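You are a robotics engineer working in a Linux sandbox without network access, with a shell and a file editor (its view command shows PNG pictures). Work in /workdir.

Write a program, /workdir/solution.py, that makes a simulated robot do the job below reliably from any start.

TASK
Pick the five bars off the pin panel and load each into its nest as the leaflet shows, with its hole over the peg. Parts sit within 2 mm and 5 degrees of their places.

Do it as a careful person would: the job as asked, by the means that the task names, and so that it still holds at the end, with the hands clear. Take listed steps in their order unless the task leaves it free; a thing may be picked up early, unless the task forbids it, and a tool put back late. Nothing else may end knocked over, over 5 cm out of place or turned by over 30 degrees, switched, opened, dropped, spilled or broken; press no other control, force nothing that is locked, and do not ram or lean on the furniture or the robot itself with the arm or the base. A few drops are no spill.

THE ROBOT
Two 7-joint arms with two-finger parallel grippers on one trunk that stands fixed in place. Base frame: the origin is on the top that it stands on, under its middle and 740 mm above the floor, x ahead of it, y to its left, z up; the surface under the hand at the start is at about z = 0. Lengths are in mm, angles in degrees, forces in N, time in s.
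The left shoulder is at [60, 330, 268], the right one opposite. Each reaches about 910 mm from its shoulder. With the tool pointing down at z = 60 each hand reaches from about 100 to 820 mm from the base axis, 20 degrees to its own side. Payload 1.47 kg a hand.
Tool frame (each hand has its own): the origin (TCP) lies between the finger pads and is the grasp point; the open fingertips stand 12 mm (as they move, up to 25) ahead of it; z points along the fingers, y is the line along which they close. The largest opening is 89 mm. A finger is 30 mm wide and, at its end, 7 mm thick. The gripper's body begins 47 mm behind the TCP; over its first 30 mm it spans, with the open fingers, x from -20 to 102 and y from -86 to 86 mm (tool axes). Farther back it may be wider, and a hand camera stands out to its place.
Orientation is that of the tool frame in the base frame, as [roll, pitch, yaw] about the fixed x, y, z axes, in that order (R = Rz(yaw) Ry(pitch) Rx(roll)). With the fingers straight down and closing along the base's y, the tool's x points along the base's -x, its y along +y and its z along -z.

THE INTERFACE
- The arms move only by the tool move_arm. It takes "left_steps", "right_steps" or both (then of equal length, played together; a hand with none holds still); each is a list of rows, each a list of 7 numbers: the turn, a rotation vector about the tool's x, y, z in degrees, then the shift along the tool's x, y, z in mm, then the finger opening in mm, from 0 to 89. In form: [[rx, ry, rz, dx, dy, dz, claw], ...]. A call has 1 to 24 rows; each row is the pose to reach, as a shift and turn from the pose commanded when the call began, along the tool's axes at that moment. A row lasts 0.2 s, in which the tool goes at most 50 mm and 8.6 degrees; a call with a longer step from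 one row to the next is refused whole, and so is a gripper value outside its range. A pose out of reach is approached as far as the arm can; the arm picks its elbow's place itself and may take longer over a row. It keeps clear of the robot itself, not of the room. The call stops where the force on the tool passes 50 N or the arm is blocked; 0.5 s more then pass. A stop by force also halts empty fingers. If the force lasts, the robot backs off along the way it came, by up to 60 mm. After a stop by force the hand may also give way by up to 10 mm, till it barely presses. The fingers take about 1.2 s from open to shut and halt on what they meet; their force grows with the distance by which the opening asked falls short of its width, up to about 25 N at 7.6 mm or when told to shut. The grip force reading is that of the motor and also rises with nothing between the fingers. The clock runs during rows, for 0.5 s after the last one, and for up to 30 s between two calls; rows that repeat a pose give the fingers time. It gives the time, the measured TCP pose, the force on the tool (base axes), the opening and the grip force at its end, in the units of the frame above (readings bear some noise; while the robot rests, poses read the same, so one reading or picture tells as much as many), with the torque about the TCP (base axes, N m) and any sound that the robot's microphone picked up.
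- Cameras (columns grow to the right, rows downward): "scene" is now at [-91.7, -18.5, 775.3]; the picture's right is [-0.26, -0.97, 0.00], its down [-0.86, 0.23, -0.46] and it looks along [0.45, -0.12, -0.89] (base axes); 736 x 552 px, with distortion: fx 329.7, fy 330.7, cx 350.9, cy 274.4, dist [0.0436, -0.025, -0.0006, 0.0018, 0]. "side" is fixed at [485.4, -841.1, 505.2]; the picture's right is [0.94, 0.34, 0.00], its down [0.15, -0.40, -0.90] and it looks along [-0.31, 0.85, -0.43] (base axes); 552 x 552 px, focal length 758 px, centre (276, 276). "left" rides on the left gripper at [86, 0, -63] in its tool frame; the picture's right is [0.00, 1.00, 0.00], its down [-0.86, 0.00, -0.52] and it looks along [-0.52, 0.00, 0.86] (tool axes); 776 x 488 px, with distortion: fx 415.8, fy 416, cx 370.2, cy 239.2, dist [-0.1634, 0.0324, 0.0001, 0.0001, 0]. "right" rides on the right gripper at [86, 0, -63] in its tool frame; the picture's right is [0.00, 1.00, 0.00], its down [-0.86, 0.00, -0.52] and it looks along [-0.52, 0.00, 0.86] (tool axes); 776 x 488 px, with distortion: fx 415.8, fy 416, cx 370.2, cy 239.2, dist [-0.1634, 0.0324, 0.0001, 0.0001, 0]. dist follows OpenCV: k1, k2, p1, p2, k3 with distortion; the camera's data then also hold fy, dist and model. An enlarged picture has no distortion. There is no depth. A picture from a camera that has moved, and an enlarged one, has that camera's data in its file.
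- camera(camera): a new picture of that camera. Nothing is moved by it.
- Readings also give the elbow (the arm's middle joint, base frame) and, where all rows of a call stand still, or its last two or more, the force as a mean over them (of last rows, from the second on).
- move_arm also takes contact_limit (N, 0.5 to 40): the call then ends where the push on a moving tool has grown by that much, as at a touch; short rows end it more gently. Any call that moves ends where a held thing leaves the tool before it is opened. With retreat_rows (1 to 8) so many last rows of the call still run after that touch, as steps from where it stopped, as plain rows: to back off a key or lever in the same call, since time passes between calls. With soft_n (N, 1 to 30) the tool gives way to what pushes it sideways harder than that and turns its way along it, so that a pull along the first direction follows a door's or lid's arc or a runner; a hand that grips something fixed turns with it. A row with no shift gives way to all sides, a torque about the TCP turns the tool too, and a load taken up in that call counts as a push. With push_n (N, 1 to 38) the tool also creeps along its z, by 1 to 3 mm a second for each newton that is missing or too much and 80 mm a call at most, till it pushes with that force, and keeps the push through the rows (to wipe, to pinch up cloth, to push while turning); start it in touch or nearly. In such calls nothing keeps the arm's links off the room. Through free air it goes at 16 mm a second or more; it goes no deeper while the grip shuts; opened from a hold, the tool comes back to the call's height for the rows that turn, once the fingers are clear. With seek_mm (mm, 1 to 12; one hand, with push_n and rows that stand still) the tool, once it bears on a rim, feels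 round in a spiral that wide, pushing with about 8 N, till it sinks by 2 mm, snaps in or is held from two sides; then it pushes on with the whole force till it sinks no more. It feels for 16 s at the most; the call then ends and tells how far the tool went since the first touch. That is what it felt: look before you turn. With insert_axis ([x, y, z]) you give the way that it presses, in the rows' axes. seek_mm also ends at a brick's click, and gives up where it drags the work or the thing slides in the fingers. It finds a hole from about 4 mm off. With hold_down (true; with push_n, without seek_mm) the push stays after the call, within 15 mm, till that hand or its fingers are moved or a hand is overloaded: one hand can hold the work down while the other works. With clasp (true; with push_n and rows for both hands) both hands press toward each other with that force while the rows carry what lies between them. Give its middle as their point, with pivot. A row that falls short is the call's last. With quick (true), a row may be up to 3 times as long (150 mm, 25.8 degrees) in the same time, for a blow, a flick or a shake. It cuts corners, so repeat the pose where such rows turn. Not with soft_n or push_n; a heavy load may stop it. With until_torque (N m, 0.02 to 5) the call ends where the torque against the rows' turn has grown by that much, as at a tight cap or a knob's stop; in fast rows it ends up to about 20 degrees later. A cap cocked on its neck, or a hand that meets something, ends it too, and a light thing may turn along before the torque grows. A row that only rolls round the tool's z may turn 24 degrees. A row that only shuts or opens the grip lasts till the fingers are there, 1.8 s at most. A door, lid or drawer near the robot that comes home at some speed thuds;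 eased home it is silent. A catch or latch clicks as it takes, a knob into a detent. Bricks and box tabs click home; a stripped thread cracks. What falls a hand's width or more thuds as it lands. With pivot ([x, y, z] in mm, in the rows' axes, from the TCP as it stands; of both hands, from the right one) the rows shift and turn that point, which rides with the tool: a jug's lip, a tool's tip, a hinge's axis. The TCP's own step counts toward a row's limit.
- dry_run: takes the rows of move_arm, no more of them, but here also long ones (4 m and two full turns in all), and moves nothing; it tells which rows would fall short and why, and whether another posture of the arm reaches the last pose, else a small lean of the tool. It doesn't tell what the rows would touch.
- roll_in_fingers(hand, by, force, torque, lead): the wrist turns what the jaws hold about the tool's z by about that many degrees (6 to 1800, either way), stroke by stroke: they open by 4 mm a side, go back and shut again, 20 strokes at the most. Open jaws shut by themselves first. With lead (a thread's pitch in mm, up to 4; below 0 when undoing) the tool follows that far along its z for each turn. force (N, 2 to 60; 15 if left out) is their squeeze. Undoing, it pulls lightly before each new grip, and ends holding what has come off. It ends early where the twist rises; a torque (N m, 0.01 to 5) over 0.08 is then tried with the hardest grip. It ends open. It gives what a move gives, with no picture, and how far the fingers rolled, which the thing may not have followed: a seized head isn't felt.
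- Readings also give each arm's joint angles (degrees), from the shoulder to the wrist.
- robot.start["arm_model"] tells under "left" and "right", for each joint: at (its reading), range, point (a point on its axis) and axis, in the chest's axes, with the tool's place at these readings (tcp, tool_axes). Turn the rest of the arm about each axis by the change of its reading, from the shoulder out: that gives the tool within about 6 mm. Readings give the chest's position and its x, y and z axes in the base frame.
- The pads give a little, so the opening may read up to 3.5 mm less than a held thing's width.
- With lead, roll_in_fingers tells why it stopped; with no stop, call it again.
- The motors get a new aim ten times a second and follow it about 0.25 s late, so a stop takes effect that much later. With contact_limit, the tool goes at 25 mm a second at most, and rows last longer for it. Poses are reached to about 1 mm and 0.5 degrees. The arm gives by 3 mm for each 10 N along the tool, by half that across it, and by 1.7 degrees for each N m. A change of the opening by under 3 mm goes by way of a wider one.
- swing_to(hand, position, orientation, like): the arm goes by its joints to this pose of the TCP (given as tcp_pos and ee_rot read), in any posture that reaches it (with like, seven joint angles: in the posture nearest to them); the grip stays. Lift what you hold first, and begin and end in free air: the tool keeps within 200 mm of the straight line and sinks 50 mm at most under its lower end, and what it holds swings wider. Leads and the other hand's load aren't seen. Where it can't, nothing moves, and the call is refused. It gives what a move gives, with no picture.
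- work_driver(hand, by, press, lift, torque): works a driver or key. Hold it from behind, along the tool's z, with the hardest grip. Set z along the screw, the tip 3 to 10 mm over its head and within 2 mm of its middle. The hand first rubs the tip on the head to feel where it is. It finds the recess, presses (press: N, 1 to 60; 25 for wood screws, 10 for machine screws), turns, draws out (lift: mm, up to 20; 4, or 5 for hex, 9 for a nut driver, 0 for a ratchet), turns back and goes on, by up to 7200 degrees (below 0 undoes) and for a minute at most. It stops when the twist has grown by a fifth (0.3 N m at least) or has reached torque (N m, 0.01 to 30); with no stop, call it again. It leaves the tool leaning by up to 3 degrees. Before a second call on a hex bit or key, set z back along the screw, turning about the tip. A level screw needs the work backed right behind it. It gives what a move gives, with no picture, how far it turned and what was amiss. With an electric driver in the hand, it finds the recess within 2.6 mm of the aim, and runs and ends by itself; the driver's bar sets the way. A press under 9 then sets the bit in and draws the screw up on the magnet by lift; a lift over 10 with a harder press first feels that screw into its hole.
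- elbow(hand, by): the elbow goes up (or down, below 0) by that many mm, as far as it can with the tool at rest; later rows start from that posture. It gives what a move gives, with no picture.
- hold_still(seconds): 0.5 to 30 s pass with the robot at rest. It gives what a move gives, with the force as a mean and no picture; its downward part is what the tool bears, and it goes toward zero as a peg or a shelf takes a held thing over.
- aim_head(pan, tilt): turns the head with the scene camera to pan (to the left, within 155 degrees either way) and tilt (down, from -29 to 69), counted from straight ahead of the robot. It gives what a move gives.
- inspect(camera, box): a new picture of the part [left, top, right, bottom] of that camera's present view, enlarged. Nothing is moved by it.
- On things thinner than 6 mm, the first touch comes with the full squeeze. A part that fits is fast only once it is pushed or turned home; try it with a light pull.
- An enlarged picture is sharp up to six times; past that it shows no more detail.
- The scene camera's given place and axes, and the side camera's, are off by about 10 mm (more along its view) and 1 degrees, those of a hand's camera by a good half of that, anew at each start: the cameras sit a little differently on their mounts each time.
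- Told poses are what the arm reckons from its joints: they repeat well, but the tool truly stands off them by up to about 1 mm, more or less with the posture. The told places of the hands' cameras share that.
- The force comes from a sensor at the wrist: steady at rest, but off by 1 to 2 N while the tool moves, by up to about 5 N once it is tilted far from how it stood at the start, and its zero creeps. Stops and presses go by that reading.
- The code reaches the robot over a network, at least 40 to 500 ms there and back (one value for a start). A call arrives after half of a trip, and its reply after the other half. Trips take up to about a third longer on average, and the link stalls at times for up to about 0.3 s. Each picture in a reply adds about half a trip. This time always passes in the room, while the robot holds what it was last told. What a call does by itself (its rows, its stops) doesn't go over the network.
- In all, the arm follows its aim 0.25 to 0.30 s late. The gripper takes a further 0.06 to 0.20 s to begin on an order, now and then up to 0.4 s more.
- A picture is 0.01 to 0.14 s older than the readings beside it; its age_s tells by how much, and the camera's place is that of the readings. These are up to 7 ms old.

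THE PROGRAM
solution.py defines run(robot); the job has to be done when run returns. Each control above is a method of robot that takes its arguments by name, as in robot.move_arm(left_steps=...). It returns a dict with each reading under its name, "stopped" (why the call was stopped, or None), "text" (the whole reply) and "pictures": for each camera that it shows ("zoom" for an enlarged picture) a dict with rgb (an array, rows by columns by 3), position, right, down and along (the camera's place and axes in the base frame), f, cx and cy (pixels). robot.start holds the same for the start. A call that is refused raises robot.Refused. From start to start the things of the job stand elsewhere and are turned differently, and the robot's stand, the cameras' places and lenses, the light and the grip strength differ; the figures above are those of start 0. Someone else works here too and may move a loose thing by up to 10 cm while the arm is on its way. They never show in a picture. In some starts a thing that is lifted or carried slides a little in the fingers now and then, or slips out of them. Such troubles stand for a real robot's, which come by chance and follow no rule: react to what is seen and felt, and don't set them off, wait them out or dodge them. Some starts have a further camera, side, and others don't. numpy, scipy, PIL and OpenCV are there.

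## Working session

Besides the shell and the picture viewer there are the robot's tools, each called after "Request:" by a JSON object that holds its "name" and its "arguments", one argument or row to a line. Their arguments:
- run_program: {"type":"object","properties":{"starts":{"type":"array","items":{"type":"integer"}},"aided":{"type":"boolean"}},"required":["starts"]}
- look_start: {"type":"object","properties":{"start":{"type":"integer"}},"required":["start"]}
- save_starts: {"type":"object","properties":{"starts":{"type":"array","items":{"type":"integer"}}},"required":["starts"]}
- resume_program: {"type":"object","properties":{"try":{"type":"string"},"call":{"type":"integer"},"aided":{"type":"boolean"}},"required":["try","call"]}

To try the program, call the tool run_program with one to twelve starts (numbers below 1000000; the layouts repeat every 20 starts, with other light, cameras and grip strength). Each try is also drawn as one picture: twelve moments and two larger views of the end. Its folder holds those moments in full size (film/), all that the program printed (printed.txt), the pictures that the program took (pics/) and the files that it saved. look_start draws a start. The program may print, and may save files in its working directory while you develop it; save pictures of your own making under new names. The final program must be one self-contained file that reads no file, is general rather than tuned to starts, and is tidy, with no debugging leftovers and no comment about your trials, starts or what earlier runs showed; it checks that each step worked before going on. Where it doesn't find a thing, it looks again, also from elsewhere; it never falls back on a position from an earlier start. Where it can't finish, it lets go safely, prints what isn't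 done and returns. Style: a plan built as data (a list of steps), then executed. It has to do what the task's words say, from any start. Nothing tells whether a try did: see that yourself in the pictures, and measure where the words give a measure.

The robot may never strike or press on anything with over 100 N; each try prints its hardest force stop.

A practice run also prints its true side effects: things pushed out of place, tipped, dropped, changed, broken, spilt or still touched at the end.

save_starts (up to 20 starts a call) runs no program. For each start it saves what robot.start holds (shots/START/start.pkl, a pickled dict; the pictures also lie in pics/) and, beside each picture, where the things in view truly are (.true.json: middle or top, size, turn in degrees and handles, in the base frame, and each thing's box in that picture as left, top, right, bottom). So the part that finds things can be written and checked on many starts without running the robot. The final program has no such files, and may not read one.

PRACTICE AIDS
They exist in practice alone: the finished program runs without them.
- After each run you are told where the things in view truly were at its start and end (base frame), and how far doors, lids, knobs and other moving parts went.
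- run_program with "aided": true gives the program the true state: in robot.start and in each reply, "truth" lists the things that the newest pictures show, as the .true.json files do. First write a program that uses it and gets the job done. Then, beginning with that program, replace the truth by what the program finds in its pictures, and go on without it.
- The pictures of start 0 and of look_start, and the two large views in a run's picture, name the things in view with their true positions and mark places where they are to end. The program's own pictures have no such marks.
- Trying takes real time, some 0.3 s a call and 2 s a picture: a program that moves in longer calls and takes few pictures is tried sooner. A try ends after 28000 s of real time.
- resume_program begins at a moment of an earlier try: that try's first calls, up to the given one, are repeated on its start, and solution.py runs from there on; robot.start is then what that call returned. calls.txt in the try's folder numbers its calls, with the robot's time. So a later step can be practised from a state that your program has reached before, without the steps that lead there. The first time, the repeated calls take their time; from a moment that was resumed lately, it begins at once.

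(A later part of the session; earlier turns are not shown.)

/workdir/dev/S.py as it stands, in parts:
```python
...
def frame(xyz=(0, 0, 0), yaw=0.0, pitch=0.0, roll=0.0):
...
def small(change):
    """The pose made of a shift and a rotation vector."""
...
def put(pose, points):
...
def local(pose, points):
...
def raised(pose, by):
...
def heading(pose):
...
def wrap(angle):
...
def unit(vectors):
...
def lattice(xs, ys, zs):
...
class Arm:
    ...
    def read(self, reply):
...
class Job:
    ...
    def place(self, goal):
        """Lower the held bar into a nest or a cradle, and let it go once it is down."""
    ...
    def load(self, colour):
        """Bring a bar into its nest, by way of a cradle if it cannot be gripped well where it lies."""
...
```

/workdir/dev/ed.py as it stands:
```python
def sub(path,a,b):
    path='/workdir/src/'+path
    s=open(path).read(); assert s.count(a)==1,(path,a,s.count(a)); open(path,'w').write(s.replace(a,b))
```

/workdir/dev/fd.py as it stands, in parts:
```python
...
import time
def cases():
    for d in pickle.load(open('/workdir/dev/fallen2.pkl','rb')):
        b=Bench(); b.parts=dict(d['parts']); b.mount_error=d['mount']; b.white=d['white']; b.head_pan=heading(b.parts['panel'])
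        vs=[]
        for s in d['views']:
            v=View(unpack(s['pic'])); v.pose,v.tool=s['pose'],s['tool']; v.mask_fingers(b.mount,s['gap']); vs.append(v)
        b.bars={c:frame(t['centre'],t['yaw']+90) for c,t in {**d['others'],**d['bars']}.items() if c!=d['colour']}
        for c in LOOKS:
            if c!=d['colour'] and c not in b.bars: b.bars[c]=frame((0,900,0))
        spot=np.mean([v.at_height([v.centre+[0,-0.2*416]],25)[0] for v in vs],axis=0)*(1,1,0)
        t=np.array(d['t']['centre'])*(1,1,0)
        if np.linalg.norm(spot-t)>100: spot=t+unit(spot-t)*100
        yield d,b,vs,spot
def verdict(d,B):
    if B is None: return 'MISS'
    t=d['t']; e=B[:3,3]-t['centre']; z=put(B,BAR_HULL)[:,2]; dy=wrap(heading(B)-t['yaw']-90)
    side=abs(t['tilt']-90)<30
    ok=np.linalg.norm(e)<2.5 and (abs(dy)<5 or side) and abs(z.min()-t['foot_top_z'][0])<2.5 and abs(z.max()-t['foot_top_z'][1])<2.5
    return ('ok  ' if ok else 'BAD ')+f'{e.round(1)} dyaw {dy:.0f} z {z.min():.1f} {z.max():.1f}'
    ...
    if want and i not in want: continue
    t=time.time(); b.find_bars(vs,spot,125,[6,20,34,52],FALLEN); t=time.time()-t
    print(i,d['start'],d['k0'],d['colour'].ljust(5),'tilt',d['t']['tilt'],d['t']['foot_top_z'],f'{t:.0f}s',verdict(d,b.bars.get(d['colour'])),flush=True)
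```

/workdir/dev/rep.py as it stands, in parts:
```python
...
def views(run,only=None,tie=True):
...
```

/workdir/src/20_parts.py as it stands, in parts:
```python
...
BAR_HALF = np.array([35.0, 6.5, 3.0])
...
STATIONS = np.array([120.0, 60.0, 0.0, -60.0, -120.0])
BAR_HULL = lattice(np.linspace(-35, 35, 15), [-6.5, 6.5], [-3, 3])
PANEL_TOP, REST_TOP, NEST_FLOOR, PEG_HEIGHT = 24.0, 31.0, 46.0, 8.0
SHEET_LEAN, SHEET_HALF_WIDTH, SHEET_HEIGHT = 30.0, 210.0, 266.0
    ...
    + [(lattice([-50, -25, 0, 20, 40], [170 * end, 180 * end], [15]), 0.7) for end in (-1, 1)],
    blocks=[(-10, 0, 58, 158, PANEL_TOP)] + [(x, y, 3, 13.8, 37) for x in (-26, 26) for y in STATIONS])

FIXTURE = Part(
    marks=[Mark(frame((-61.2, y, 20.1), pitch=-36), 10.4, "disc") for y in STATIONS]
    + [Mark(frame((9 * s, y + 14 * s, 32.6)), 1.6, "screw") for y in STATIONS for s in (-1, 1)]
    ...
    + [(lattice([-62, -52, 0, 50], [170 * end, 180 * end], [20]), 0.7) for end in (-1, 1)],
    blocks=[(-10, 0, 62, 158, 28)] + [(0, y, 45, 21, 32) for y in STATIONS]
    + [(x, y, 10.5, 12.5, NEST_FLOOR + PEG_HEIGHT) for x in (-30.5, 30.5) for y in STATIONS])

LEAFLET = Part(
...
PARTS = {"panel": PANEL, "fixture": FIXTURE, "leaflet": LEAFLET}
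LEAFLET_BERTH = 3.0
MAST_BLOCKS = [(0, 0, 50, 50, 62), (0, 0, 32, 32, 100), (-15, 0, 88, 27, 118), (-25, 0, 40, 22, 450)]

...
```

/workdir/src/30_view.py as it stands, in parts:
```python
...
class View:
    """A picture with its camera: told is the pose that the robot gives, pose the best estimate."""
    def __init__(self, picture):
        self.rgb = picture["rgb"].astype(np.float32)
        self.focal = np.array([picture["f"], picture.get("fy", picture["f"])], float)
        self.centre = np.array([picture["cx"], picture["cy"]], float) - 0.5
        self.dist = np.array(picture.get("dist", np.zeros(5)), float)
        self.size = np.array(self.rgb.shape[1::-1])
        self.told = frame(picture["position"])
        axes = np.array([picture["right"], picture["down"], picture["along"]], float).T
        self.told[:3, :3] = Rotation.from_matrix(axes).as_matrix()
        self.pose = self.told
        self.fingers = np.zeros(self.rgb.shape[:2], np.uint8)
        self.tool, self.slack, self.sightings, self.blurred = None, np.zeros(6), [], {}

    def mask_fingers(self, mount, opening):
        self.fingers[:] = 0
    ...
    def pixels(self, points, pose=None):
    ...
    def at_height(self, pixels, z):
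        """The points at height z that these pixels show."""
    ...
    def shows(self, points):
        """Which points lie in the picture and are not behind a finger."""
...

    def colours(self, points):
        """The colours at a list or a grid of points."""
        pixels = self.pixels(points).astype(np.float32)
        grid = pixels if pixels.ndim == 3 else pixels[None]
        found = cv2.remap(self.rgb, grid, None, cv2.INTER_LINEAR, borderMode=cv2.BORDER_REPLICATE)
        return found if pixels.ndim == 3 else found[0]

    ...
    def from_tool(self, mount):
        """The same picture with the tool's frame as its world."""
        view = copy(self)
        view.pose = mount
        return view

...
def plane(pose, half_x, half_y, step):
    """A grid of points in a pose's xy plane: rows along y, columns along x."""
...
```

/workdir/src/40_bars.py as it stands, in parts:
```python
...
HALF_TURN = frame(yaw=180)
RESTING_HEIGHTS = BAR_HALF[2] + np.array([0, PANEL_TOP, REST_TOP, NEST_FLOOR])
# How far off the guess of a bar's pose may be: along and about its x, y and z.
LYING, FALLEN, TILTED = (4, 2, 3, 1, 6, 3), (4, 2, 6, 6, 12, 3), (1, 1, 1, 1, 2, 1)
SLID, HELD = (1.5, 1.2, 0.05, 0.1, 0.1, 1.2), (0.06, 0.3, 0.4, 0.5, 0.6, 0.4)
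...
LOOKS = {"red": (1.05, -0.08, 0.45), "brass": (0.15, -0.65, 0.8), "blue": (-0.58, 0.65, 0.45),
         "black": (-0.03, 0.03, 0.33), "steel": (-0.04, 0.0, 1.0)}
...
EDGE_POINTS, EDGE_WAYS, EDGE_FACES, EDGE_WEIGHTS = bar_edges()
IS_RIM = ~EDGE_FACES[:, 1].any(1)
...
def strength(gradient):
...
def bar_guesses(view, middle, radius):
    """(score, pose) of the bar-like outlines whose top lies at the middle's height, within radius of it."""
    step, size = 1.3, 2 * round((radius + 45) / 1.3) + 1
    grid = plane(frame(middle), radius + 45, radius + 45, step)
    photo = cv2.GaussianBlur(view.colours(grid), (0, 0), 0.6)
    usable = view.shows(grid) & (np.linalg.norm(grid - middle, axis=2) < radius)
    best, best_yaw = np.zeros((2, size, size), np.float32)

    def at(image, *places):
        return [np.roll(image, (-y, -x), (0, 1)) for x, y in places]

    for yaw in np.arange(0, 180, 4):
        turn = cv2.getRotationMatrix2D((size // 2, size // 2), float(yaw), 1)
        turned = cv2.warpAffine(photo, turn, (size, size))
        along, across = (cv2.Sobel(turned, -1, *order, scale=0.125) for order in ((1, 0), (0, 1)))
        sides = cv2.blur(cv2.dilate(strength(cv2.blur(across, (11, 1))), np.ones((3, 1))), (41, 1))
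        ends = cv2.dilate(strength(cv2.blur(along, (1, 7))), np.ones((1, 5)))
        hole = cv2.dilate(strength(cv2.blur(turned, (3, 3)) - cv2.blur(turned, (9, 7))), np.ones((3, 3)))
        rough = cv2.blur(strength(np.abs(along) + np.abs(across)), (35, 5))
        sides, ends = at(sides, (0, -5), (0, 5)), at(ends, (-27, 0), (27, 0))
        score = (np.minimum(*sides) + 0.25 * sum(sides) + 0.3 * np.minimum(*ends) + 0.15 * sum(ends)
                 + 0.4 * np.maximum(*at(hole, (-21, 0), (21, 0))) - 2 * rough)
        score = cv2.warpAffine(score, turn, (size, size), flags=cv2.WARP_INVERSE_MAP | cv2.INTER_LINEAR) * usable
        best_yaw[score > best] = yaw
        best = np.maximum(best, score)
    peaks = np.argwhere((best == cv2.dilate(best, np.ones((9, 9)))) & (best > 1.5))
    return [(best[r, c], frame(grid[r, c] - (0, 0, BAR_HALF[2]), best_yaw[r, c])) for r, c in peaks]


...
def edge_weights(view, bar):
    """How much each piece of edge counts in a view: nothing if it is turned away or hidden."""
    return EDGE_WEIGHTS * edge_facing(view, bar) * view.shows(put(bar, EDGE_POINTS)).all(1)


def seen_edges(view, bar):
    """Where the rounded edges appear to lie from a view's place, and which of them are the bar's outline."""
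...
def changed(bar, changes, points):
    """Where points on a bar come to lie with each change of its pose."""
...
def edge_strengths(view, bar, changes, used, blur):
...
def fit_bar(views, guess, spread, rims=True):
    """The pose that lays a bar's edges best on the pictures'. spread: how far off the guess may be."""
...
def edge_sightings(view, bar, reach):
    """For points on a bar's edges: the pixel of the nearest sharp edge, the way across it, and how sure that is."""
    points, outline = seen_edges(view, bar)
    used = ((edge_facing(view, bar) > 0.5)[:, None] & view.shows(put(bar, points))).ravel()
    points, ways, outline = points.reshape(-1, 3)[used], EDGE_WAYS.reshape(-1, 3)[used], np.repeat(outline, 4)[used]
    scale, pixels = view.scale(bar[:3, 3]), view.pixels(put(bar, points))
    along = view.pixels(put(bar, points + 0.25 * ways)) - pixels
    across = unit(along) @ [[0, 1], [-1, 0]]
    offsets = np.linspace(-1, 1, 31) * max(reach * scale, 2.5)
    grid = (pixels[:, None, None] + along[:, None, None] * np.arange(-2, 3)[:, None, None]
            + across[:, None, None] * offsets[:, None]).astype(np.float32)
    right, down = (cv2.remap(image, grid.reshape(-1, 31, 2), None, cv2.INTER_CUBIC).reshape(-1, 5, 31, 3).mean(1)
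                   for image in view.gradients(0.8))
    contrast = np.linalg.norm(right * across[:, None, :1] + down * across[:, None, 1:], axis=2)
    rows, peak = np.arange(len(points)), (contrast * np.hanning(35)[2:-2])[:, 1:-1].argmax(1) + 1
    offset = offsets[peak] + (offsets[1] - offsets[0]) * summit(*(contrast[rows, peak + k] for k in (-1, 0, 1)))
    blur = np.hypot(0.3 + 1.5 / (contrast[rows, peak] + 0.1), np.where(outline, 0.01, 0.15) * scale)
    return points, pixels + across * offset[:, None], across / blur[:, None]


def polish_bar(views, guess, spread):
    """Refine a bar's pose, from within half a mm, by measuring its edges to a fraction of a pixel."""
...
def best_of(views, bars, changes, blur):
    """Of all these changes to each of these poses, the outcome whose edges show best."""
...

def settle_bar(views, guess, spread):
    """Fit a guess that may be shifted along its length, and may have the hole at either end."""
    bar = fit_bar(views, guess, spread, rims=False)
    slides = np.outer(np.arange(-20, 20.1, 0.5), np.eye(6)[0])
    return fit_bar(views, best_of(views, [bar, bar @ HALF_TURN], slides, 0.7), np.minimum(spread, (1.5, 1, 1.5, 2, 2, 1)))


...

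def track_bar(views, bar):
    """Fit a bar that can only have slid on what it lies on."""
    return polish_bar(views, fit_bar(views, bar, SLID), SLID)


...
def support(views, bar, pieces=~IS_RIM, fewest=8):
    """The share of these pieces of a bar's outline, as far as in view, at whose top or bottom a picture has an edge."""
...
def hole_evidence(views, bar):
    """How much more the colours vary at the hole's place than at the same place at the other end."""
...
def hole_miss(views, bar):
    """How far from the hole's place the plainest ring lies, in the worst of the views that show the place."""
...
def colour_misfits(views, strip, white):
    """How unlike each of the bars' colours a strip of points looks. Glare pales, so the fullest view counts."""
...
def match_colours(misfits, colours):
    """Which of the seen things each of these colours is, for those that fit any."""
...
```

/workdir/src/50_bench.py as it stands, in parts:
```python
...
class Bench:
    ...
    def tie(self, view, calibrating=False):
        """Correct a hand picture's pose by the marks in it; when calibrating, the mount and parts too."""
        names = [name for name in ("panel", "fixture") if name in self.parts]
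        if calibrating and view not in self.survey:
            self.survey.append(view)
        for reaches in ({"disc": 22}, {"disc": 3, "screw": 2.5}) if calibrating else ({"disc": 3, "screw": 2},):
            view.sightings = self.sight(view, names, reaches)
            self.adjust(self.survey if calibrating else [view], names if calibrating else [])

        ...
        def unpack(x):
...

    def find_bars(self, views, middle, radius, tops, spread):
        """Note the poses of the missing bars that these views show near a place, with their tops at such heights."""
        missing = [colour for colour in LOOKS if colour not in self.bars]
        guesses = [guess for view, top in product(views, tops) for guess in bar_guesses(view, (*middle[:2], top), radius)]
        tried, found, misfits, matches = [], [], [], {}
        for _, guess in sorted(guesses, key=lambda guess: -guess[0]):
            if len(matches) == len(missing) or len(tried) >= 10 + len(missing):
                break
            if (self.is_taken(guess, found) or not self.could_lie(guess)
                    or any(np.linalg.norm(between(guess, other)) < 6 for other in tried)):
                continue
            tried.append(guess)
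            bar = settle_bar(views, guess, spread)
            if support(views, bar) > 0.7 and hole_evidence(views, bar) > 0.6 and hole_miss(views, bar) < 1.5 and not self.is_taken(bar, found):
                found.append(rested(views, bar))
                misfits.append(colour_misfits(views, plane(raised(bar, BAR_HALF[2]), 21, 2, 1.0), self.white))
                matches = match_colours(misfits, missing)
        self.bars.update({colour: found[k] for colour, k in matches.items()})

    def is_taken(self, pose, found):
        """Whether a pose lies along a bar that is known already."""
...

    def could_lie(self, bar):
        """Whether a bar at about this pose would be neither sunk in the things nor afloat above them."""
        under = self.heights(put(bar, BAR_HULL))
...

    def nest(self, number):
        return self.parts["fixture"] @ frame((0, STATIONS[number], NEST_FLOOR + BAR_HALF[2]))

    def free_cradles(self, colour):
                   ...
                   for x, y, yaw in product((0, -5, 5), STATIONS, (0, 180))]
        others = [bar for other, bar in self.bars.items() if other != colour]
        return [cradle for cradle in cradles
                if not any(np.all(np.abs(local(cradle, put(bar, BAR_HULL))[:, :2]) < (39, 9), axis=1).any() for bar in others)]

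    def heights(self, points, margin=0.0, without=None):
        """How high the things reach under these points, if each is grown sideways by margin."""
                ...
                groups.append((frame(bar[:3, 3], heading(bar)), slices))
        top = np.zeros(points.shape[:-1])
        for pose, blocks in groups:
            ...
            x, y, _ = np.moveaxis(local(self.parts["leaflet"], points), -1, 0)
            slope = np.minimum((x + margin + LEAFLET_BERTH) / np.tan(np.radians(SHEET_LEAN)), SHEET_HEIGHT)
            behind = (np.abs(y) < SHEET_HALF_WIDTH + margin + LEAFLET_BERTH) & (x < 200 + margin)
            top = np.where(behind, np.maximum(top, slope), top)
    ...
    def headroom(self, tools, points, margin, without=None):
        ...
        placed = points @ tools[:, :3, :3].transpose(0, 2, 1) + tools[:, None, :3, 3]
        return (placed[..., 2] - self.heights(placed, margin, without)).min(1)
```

View /workdir/dev/a.png

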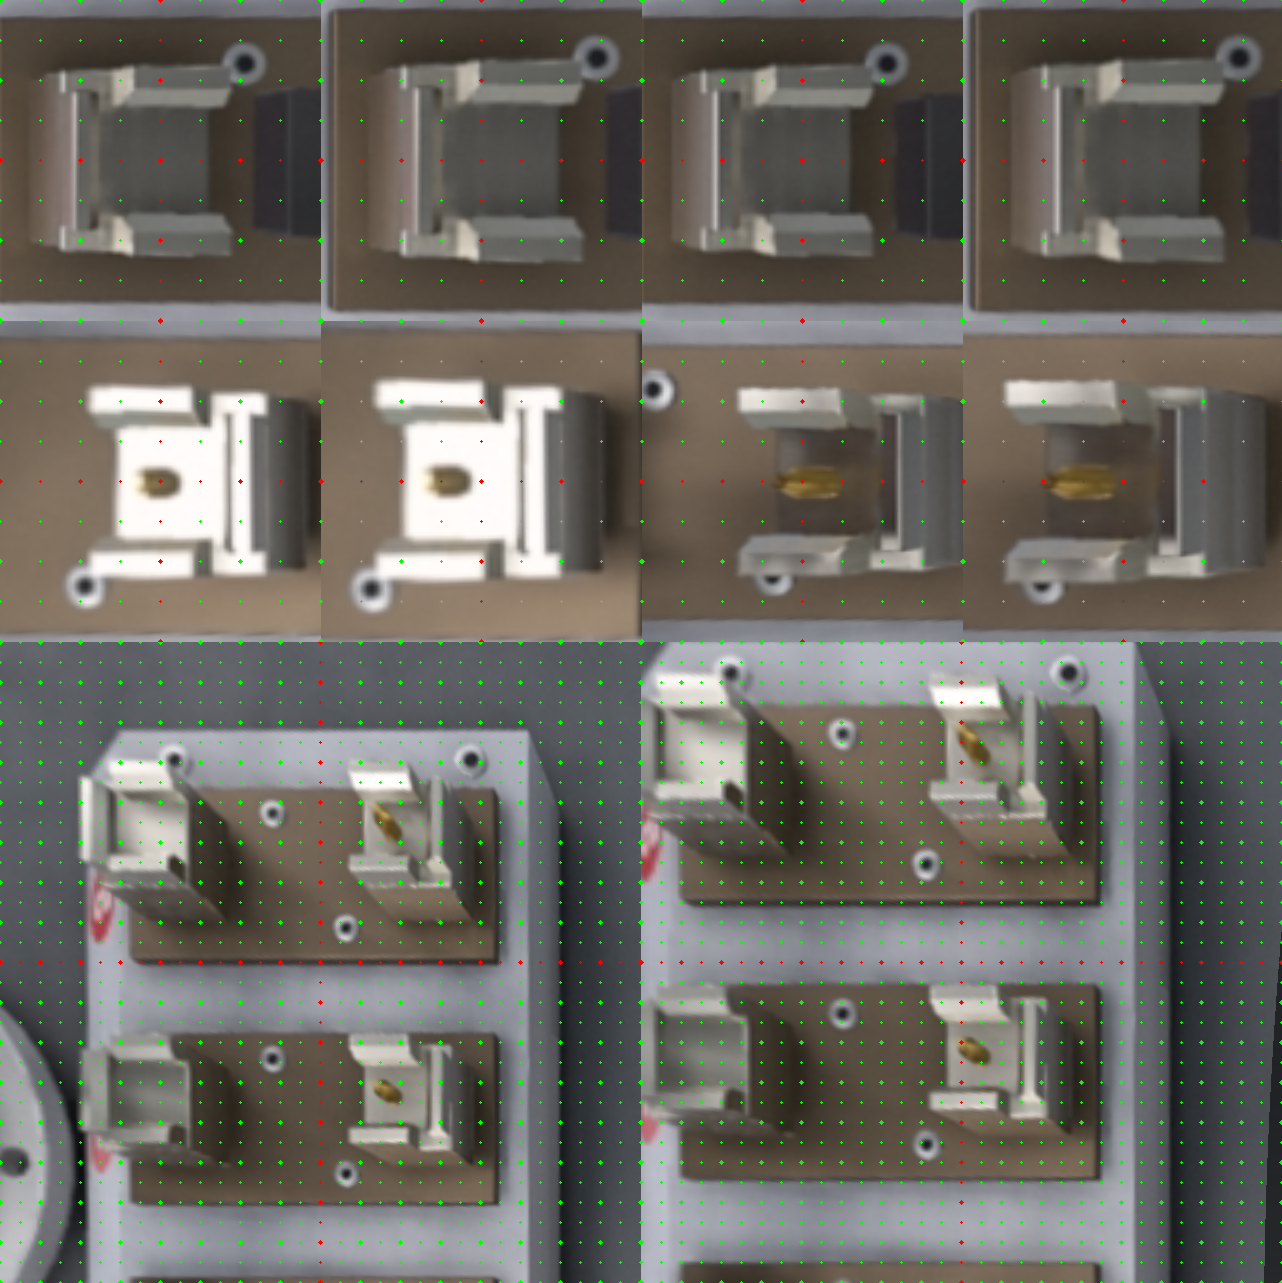

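```bash
cd /workdir; cp -r src dev/src_v15; cd dev; python - <<'E'
from ed import sub
sub('20_parts.py','''    blocks=[(-10, 0, 58, 158, PANEL_TOP)] + [(x, y, 3, 13.8, 37) for x in (-26, 26) for y in STATIONS])
''','''    blocks=[(-10, 0, 58, 158, PANEL_TOP)]
    + [block for x, y in product((-26, 26), STATIONS)
       for block in ((x, y, 3, 13.8, REST_TOP), (x, y - 10.8, 3, 3, PIN_TOP), (x, y + 10.8, 3, 3, PIN_TOP))])
''')
sub('20_parts.py','''    blocks=[(-10, 0, 62, 158, 28)] + [(0, y, 45, 21, 32) for y in STATIONS]
    + [(x, y, 10.5, 12.5, NEST_FLOOR + PEG_HEIGHT) for x in (-30.5, 30.5) for y in STATIONS])
''','''    blocks=[(1 - 2.75 * k, 0, 51 + 2.75 * k, 158, min(28, 32 - 4 * k)) for k in range(1, 5)]
    + [(0, y, 45, 21, 32) for y in STATIONS]
    + [block for end, y in product((-1, 1), STATIONS)
       for block in ((31.5 * end, y, 10.8, 12.5, NEST_FLOOR), (39.8 * end, y, 2.5, 12.5, NEST_WALL),
                     (31.5 * end, y - 10, 10.8, 2.5, NEST_WALL), (31.5 * end, y + 10, 10.8, 2.5, NEST_WALL))])
''')
sub('20_parts.py','PANEL_TOP, REST_TOP, NEST_FLOOR, PEG_HEIGHT = 24.0, 31.0, 46.0, 8.0','PANEL_TOP, REST_TOP, PIN_TOP, NEST_FLOOR, NEST_WALL = 24.0, 31.0, 37.0, 46.0, 54.0')
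sub('20_parts.py','LEAFLET_BERTH = 3.0\n','')
sub('20_parts.py','BAR_HULL = lattice(np.linspace(-35, 35, 15), [-6.5, 6.5], [-3, 3])','BAR_HULL = lattice(np.linspace(-35, 35, 15), [-6.5, 0, 6.5], [-3, 3])')

sub('30_view.py','''        self.tool, self.slack, self.sightings, self.blurred = None, np.zeros(6), [], {}
''','''        self.tool, self.slack, self.sightings, self.blurred = None, np.zeros(6), [], {}
        self.heights = None
''')
sub('30_view.py','''    def colours(self, points):
''','''    def sees(self, points):
        """Which points show and are not behind a part either, as far as the parts' heights are known."""
        seen = self.shows(points)
        if self.heights:
            ray = self.pose[:3, 3] - points
            way = points + np.multiply.outer([2, 4, 7, 10, 14, 19, 25, 33], ray / np.maximum(ray[..., 2:], 1))
            seen &= np.all(way[..., 2] > self.heights(way, -0.7), axis=0)
        return seen

    def colours(self, points):
''')
sub('30_view.py','''        view.pose = mount
''','''        view.pose, view.heights = mount, None
''')

sub('40_bars.py','''RESTING_HEIGHTS = BAR_HALF[2] + np.array([0, PANEL_TOP, REST_TOP, NEST_FLOOR])
''','')
sub('40_bars.py','LYING, FALLEN, TILTED = (4, 2, 3, 1, 6, 3), (4, 2, 6, 6, 12, 3), (1, 1, 1, 1, 2, 1)','ROUGH, CLOSE = (3, 1.5, 2, 12, 5, 2), (1.2, 0.8, 1, 4, 2, 1)')
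s=open('/workdir/src/40_bars.py').read()
a=s.index("        sides = cv2.blur(cv2.dilate("); z=s.index("        score = cv2.warpAffine(score")
s=s[:a]+'''        lines = cv2.blur(cv2.dilate(strength(cv2.blur(across, (11, 1))), np.ones((3, 1))), (41, 1))
        spots = cv2.dilate(strength(cv2.blur(turned, (3, 3)) - cv2.blur(turned, (9, 7))), np.ones((3, 3)))
        hole, grain, score = np.maximum(*at(spots, (-21, 0), (21, 0))), strength(np.abs(along) + np.abs(across)), 0
        for half in (5, 3):
            sides = at(lines, (0, -half), (0, half))
            ends = at(cv2.dilate(strength(cv2.blur(along, (1, 2 * half - 3))), np.ones((1, 5))), (-27, 0), (27, 0))
            score = np.maximum(score, np.minimum(*sides) + 0.25 * sum(sides) + 0.3 * np.minimum(*ends) + 0.15 * sum(ends)
                               + 0.08 * half * hole - 2 * cv2.blur(grain, (35, 2 * half - 5)))
'''+s[z:]
a=s.index("def settle_bar("); z=s.index("def track_bar(")
s=s[:a]+'''def merit(views, bar, changes=np.zeros((1, 6)), blur=0.5):
    """For each change of a bar's pose, by how much its edges stand out; an outline without an edge counts against it."""
    merits = np.zeros(len(changes))
    for view in views:
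        outline = seen_edges(view, bar)[1]
        weight = edge_weights(view, bar) * np.where(IS_RIM, blur < 1, np.where(outline, 1.2, 0.5))
        if weight.any():
            used = weight > 0
            merits += (edge_strengths(view, bar, changes, used, blur) - np.where(outline, 1.0, 0.5)[used]) @ weight[used]
    return merits


def postures(eye, guess):
    """Poses, sloped and rolled in every way, that look like the guess from the eye; each with shifts that do so too."""
    ray = unit(guess[:3, 3] - eye)
    for slope, roll in product(np.tan(np.radians(np.arange(-40, 41, 10))), (0, 45, 90, 135)):
        x, y, z = axis = unit(guess[:3, 0] + slope * ray)
        bar = frame(guess[:3, 3], np.degrees(np.arctan2(y, x)), -np.degrees(np.arcsin(z)), roll)
        depths = (np.arange(3, 62, 2.5) - guess[2, 3]) / ray[2]
        shifts = lattice(depths, np.arange(-12, 13, 4), [-2, 0, 2]) @ [ray, axis, unit(np.cross(ray, axis))]
        yield bar, np.pad(shifts @ bar[:3, :3], ((0, 0), (0, 3)))


def settle_bar(views, guess):
    """Fit a guess that may be shifted along its length, and may have the hole at either end."""
    bar = fit_bar(views, guess, ROUGH, rims=False)
    slides = np.outer(np.arange(-20, 20.1, 0.5), np.eye(6)[0])
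    return fit_bar(views, best_of(views, [bar, bar @ HALF_TURN], slides, 0.7), CLOSE)


def face_up(bar):
    """A bar is alike on both faces: of its two frames, the one whose z points up."""
    return bar if bar[2, 2] >= 0 else bar @ frame(roll=180)


'''+s[z:]
s=s.replace("view.shows(put(bar, EDGE_POINTS)).all(1)","view.sees(put(bar, EDGE_POINTS)).all(1)").replace("& view.shows(put(bar, points))).ravel()","& view.sees(put(bar, points))).ravel()")
open('/workdir/src/40_bars.py','w').write(s)

s=open('/workdir/src/50_bench.py').read()
a=s.index("    def find_bars("); z=s.index("    def is_taken(")
s=s[:a]+'''    def find_bars(self, views, middle, radius):
        """Note the poses of the missing bars that these views show near a place."""
        missing = [colour for colour in LOOKS if colour not in self.bars]
        guesses = [(score, view, guess) for view, top in product(views, (10, 36))
                   for score, guess in bar_guesses(view, (*middle[:2], top), radius)]
        tried, found, misfits, matches = [], [], [], {}
        for _, view, guess in sorted(guesses, key=lambda guess: -guess[0]):
            if len(matches) == len(missing) or len(tried) >= 7 + len(missing):
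                break
            ends = view.pixels(put(guess, [[-30, 0, 0], [30, 0, 0]]))
            if any(np.all(np.abs(local(bar, view.at_height(ends, bar[2, 3]))[:, :2]) < reach)
                   for bars, reach in (([*self.bars.values(), *found], (60, 10)), (tried, (40, 4))) for bar in bars):
                continue
            bar = self.settle(views, view, guess)
            tried.append(guess if bar is None else bar)
            if bar is not None and self.is_real(views, bar) and not self.is_taken(bar, found):
                found.append(self.rested(views, bar))
                misfits.append(colour_misfits(views, plane(raised(bar, BAR_HALF[2]), 21, 2, 1.0), self.white))
                matches = match_colours(misfits, missing)
        self.bars.update({colour: found[k] for colour, k in matches.items()})

    def settle(self, views, view, guess):
        """The pose that fits the views best of all that lie on the things and look like the guess in one view."""
        starts = []
        for bar, changes in postures(view.pose[:3, 3], guess):
            hulls = changed(bar, changes, BAR_HULL[::5])
            changes = changes[self.could_lie(hulls, 4)]
            if len(changes):
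                merits = merit(views, bar, changes, 1.2)
                starts.append((merits.max(), bar @ small(changes[merits.argmax()])))
        bars = [settle_bar(views, bar) for _, bar in sorted(starts, key=lambda start: -start[0])[:4]]
        bars = [face_up(bar) for bar in bars if self.could_lie(put(bar, BAR_HULL), 3)]
        return max(bars, key=lambda bar: merit(views, bar)[0], default=None)

    def is_real(self, views, bar):
        """Whether the views show a bar at a pose: its outline, and its hole or else that it was not there before."""
        if support(views, bar) < 0.7:
            return False
        return hole_evidence(views, bar) > 0.6 and min(hole_miss([view], bar) for view in views) < 1 or support(self.survey, bar) < 0.5

    def rested(self, views, bar):
        """A fitted bar's pose, laid exactly level if it lies about flat on one of the levels under it."""
        levels = self.heights(put(bar, BAR_HULL), -1.5) + BAR_HALF[2]
        height = levels[np.abs(levels - bar[2, 3]).argmin()]
        if abs(height - bar[2, 3]) < 2.5 and abs(bar[2, 0]) < 0.05 and abs(bar[2, 1]) < 0.2:
            return track_bar(views, frame((*bar[:2, 3], height), heading(bar)))
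        return polish_bar(views, bar, CLOSE)

'''+s[z:]
a=s.index("    def could_lie("); z=s.index("    def nest(")
s=s[:a]+'''    def could_lie(self, hulls, slack):
        """Whether bars with these hull points would be neither sunk in the parts nor afloat above the things."""
        sunk = (self.heights(hulls, -2) - hulls[..., 2]).max(-1)
        afloat = (hulls[..., 2] - self.heights(hulls, slack, self.bars.values())).min(-1)
        return (sunk < slack) & (afloat < slack)

'''+s[z:]
a=s.index("    def heights("); z=s.index("        top = np.zeros(points.shape[:-1])")
s=s[:a]+'''    def others(self, colour):
        return [bar for other, bar in self.bars.items() if other != colour]

    def heights(self, points, margin=0.0, bars=()):
        """How high the parts and these bars reach under some points, if each is grown sideways by margin."""
        groups = [(pose, PARTS[name].blocks) for name, pose in self.parts.items()]
        groups.append((frame(yaw=self.head_pan), MAST_BLOCKS))
        for bar in bars:
            half_y, half_z = np.abs(bar[2, [2, 1]]) @ [[6.5, 3], [3, 6.5]]
            slope, run = bar[2, 0], np.sqrt(1 - bar[2, 0] ** 2)
            slices = [(x * run, 0, 7, half_y, half_z + x * slope + 7 * abs(slope)) for x in range(-28, 29, 14)]
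            groups.append((frame(bar[:3, 3], heading(bar)), slices))
'''+s[z:]
s=s.replace("(x + margin + LEAFLET_BERTH)","(x + margin)").replace("SHEET_HALF_WIDTH + margin + LEAFLET_BERTH","SHEET_HALF_WIDTH + margin")
s=s.replace("self.heights(placed, margin, without)","self.heights(placed, margin, self.others(without))")
s=s.replace('''        others = [bar for other, bar in self.bars.items() if other != colour]
        return [cradle for cradle in cradles
                if not any(np.all(np.abs(local(cradle, put(bar, BAR_HULL))[:, :2]) < (39, 9), axis=1).any() for bar in others)]''','''        taken = np.reshape([put(bar, BAR_HULL) for bar in self.others(colour)], (-1, 3))
        return [cradle for cradle in cradles if not np.all(np.abs(local(cradle, taken)[:, :2]) < (39, 9), axis=1).any()]''')
s=s.replace('''        names = [name for name in ("panel", "fixture") if name in self.parts]
''','''        names = [name for name in ("panel", "fixture") if name in self.parts]
        view.heights = self.heights
''')
open('/workdir/src/50_bench.py','w').write(s)

s=open('fd.py').read()
s=s.replace("v.mask_fingers(b.mount,s['gap']); vs.append(v)","v.mask_fingers(b.mount,s['gap']); v.heights=b.heights; vs.append(v)").replace("b.find_bars(vs,spot,125,[6,20,34,52],FALLEN)","b.find_bars(vs,spot,125)")
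s=s.replace("dy=wrap(heading(B)-t['yaw']-90)","dy=wrap(heading(B)-t['yaw']-90+180*(t['tilt']>90))")
s=s.replace("""        b.bars={c:frame""","""        b.survey=survey(d['start'],b)
        b.bars={c:frame""").replace("def cases():","""SV={}
def survey(s,b):
    if s not in SV:
        SV.clear(); SV[s]=[]
        for x in pickle.load(open(f'/workdir/dev/survey{s}.pkl','rb')):
            v=View(unpack(x['pic'])); v.pose,v.tool=x['pose'],x['tool']; v.mask_fingers(b.mount,x['gap']); v.heights=b.heights; SV[s].append(v)
    return SV[s]
def cases():""")
open('fd.py','w').write(s)
E
cat > mksv.py <<'E'
from rep import *
for s in (40,41,43,44,46,53):
    b,vs,log=views(f'014_start{s}',set(range(60)))
    k1=next(k for k,(n,kw,o) in enumerate(log) if not isinstance(o,str) and o.get('bench',{}).get('bars'))
    out=[dict(pic=list(v.rec['pictures'].values())[0],pose=v.pose,tool=v.tool,gap=v.gap) for k,v in vs.items() if k<k1 and v.kind=='camera'][-7:]
    pickle.dump(out,open(f'survey{s}.pkl','wb')); print(s,k1,len(out))
E
python mksv.py; (python fd.py $(seq 0 2 43) > o1.txt 2>&1 &  python fd.py $(seq 1 2 43) > o2.txt 2>&1; wait); sort -n o1.txt o2.txt
```

```text
40 25 6
41 25 6
43 56 7
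44 24 6
46 35 6
53 27 6
0 40 125 blue  tilt 180 [28.0, 34.0] 6s BAD [-0.4 -0.7  1.3] dyaw 0 z 27.3 37.4
1 40 170 black tilt 0 [0.0, 6.0] 8s ok  [-0.7 -0.   0. ] dyaw 0 z -0.0 6.0
2 40 214 black tilt 180 [0.0, 6.0] 6s ok  [-0.6 -1.  -0. ] dyaw -0 z -0.0 6.0
3 40 431 steel tilt 0 [32.0, 38.0] 5s BAD [-1.4 -0.5  2.2] dyaw 0 z 30.2 44.2
4 40 467 red   tilt 180 [0.0, 6.0] 4s ok  [-1.  -0.4  0. ] dyaw -0 z -0.0 6.0
5 40 487 red   tilt 90 [0.0, 13.0] 16s MISS
6 40 910 brass tilt 0 [24.0, 30.0] 6s ok  [-0.5 -0.8 -0.1] dyaw 0 z 23.9 29.9
7 41 54 blue  tilt 0 [0.0, 6.0] 6s ok  [ 0.6 -0.6 -0. ] dyaw -0 z -0.0 6.0
8 41 87 blue  tilt 0 [31.0, 37.0] 6s ok  [ 0.6  0.  -0. ] dyaw -0 z 30.9 37.0
9 41 161 brass tilt 38 [0.0, 48.0] 16s MISS
10 41 709 steel tilt 23 [24.0, 44.0] 21s BAD [-21.8  88.8   4.8] dyaw 119 z 20.4 57.2
11 41 741 red   tilt 0 [24.0, 30.0] 6s BAD [11.6 14.3 21.9] dyaw 168 z 21.9 75.9
12 41 768 red   tilt 0 [24.0, 30.0] 7s ok  [ 0.2  0.  -0. ] dyaw 0 z 24.0 30.0
13 41 799 black tilt 172 [24.0, 39.0] 4s ok  [ 0.6 -0.  -0.6] dyaw -1 z 23.3 39.5
14 41 869 black tilt 41 [31.0, 44.0] 5s ok  [ 0.8  0.1 -0.9] dyaw -0 z 30.4 43.8
15 43 125 blue  tilt 0 [32.0, 38.0] 6s ok  [ 0.  -0.6 -0.1] dyaw -0 z 31.9 37.9
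16 43 156 black tilt 15 [24.0, 38.0] 4s ok  [-0.4  0.1 -0.3] dyaw 1 z 23.4 38.0
17 43 185 black tilt 32 [25.0, 43.0] 4s ok  [ 0.5  0.4 -0.4] dyaw 3 z 24.7 42.5
18 43 483 steel tilt 0 [24.0, 30.0] 4s BAD [ 2.2  6.9 14.2] dyaw 14 z 21.3 61.1
19 43 555 red   tilt 0 [0.0, 6.0] 10s MISS
20 43 592 red   tilt 0 [0.0, 6.0] 4s ok  [ 0.   0.4 -0. ] dyaw -0 z -0.0 6.0
21 43 618 brass tilt 180 [24.0, 30.0] 19s MISS
22 44 43 brass tilt 0 [37.0, 43.0] 4s ok  [-0.1 -0.2 -0.1] dyaw 0 z 35.9 43.8
23 44 100 steel tilt 176 [24.0, 34.0] 3s ok  [-0.1  0.5 -0.4] dyaw -0 z 23.6 33.6
24 44 139 steel tilt 0 [31.0, 37.0] 4s ok  [-0.1  0.3 -0. ] dyaw -0 z 30.9 37.0
25 44 222 red   tilt 0 [0.0, 6.0] 3s ok  [-0.4  0.6 -0. ] dyaw -0 z -0.0 6.0
26 44 247 red   tilt 0 [0.0, 6.0] 4s ok  [-0.   0.4 -0. ] dyaw -0 z -0.0 6.0
27 44 545 blue  tilt 0 [0.0, 6.0] 4s ok  [-0.6  0.2 -0. ] dyaw 0 z -0.0 6.0
28 44 567 blue  tilt 0 [0.0, 6.0] 4s ok  [-0.   0.3 -0. ] dyaw 0 z -0.0 6.0
29 44 825 black tilt 93 [24.0, 46.0] 12s BAD [  10.4 -189.7   20.9] dyaw 88 z 50.6 61.2
30 46 155 blue  tilt 0 [24.0, 30.0] 8s ok  [ 0.2  0.6 -0.1] dyaw 0 z 23.9 30.0
31 46 221 blue  tilt 0 [0.0, 6.0] 4s ok  [-0.1 -0.2 -0.1] dyaw 0 z -0.1 5.9
32 46 324 steel tilt 6 [30.0, 44.0] 5s ok  [ 0.3  0.2 -0.2] dyaw -0 z 29.9 43.7
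33 46 348 steel tilt 180 [0.0, 6.0] 4s ok  [-0.6 -0.2  0. ] dyaw -0 z -0.0 6.1
34 46 402 black tilt 0 [0.0, 6.0] 20s BAD [ 0.9 -1.4  3.9] dyaw 0 z 1.1 12.8
35 46 517 red   tilt 19 [46.0, 61.0] 4s ok  [-0.8  0.2 -0.9] dyaw -2 z 45.5 60.6
36 46 538 red   tilt 0 [32.0, 38.0] 7s ok  [-0.7  0.1 -0.1] dyaw 0 z 31.9 37.9
37 46 627 brass tilt 180 [31.0, 37.0] 4s ok  [-0.1  0.1 -0. ] dyaw -1 z 31.0 37.0
38 46 681 brass tilt 0 [24.0, 30.0] 5s ok  [-0.5  0.2 -0. ] dyaw -0 z 24.0 30.0
39 53 39 brass tilt 90 [24.0, 37.0] 13s MISS
40 53 625 black tilt 7 [24.0, 38.0] 4s ok  [-0.1 -0.3  0. ] dyaw 1 z 23.9 38.2
41 53 648 red   tilt 24 [28.0, 39.0] 3s ok  [-0.2  0.3  0.3] dyaw 0 z 27.8 38.8
42 53 686 blue  tilt 0 [0.0, 6.0] 4s ok  [-0.6 -0.6 -0. ] dyaw 0 z -0.0 6.0
43 53 723 blue  tilt 180 [0.0, 6.0] 4s ok  [-0.7  0.1  0. ] dyaw -0 z -0.0 6.1
```

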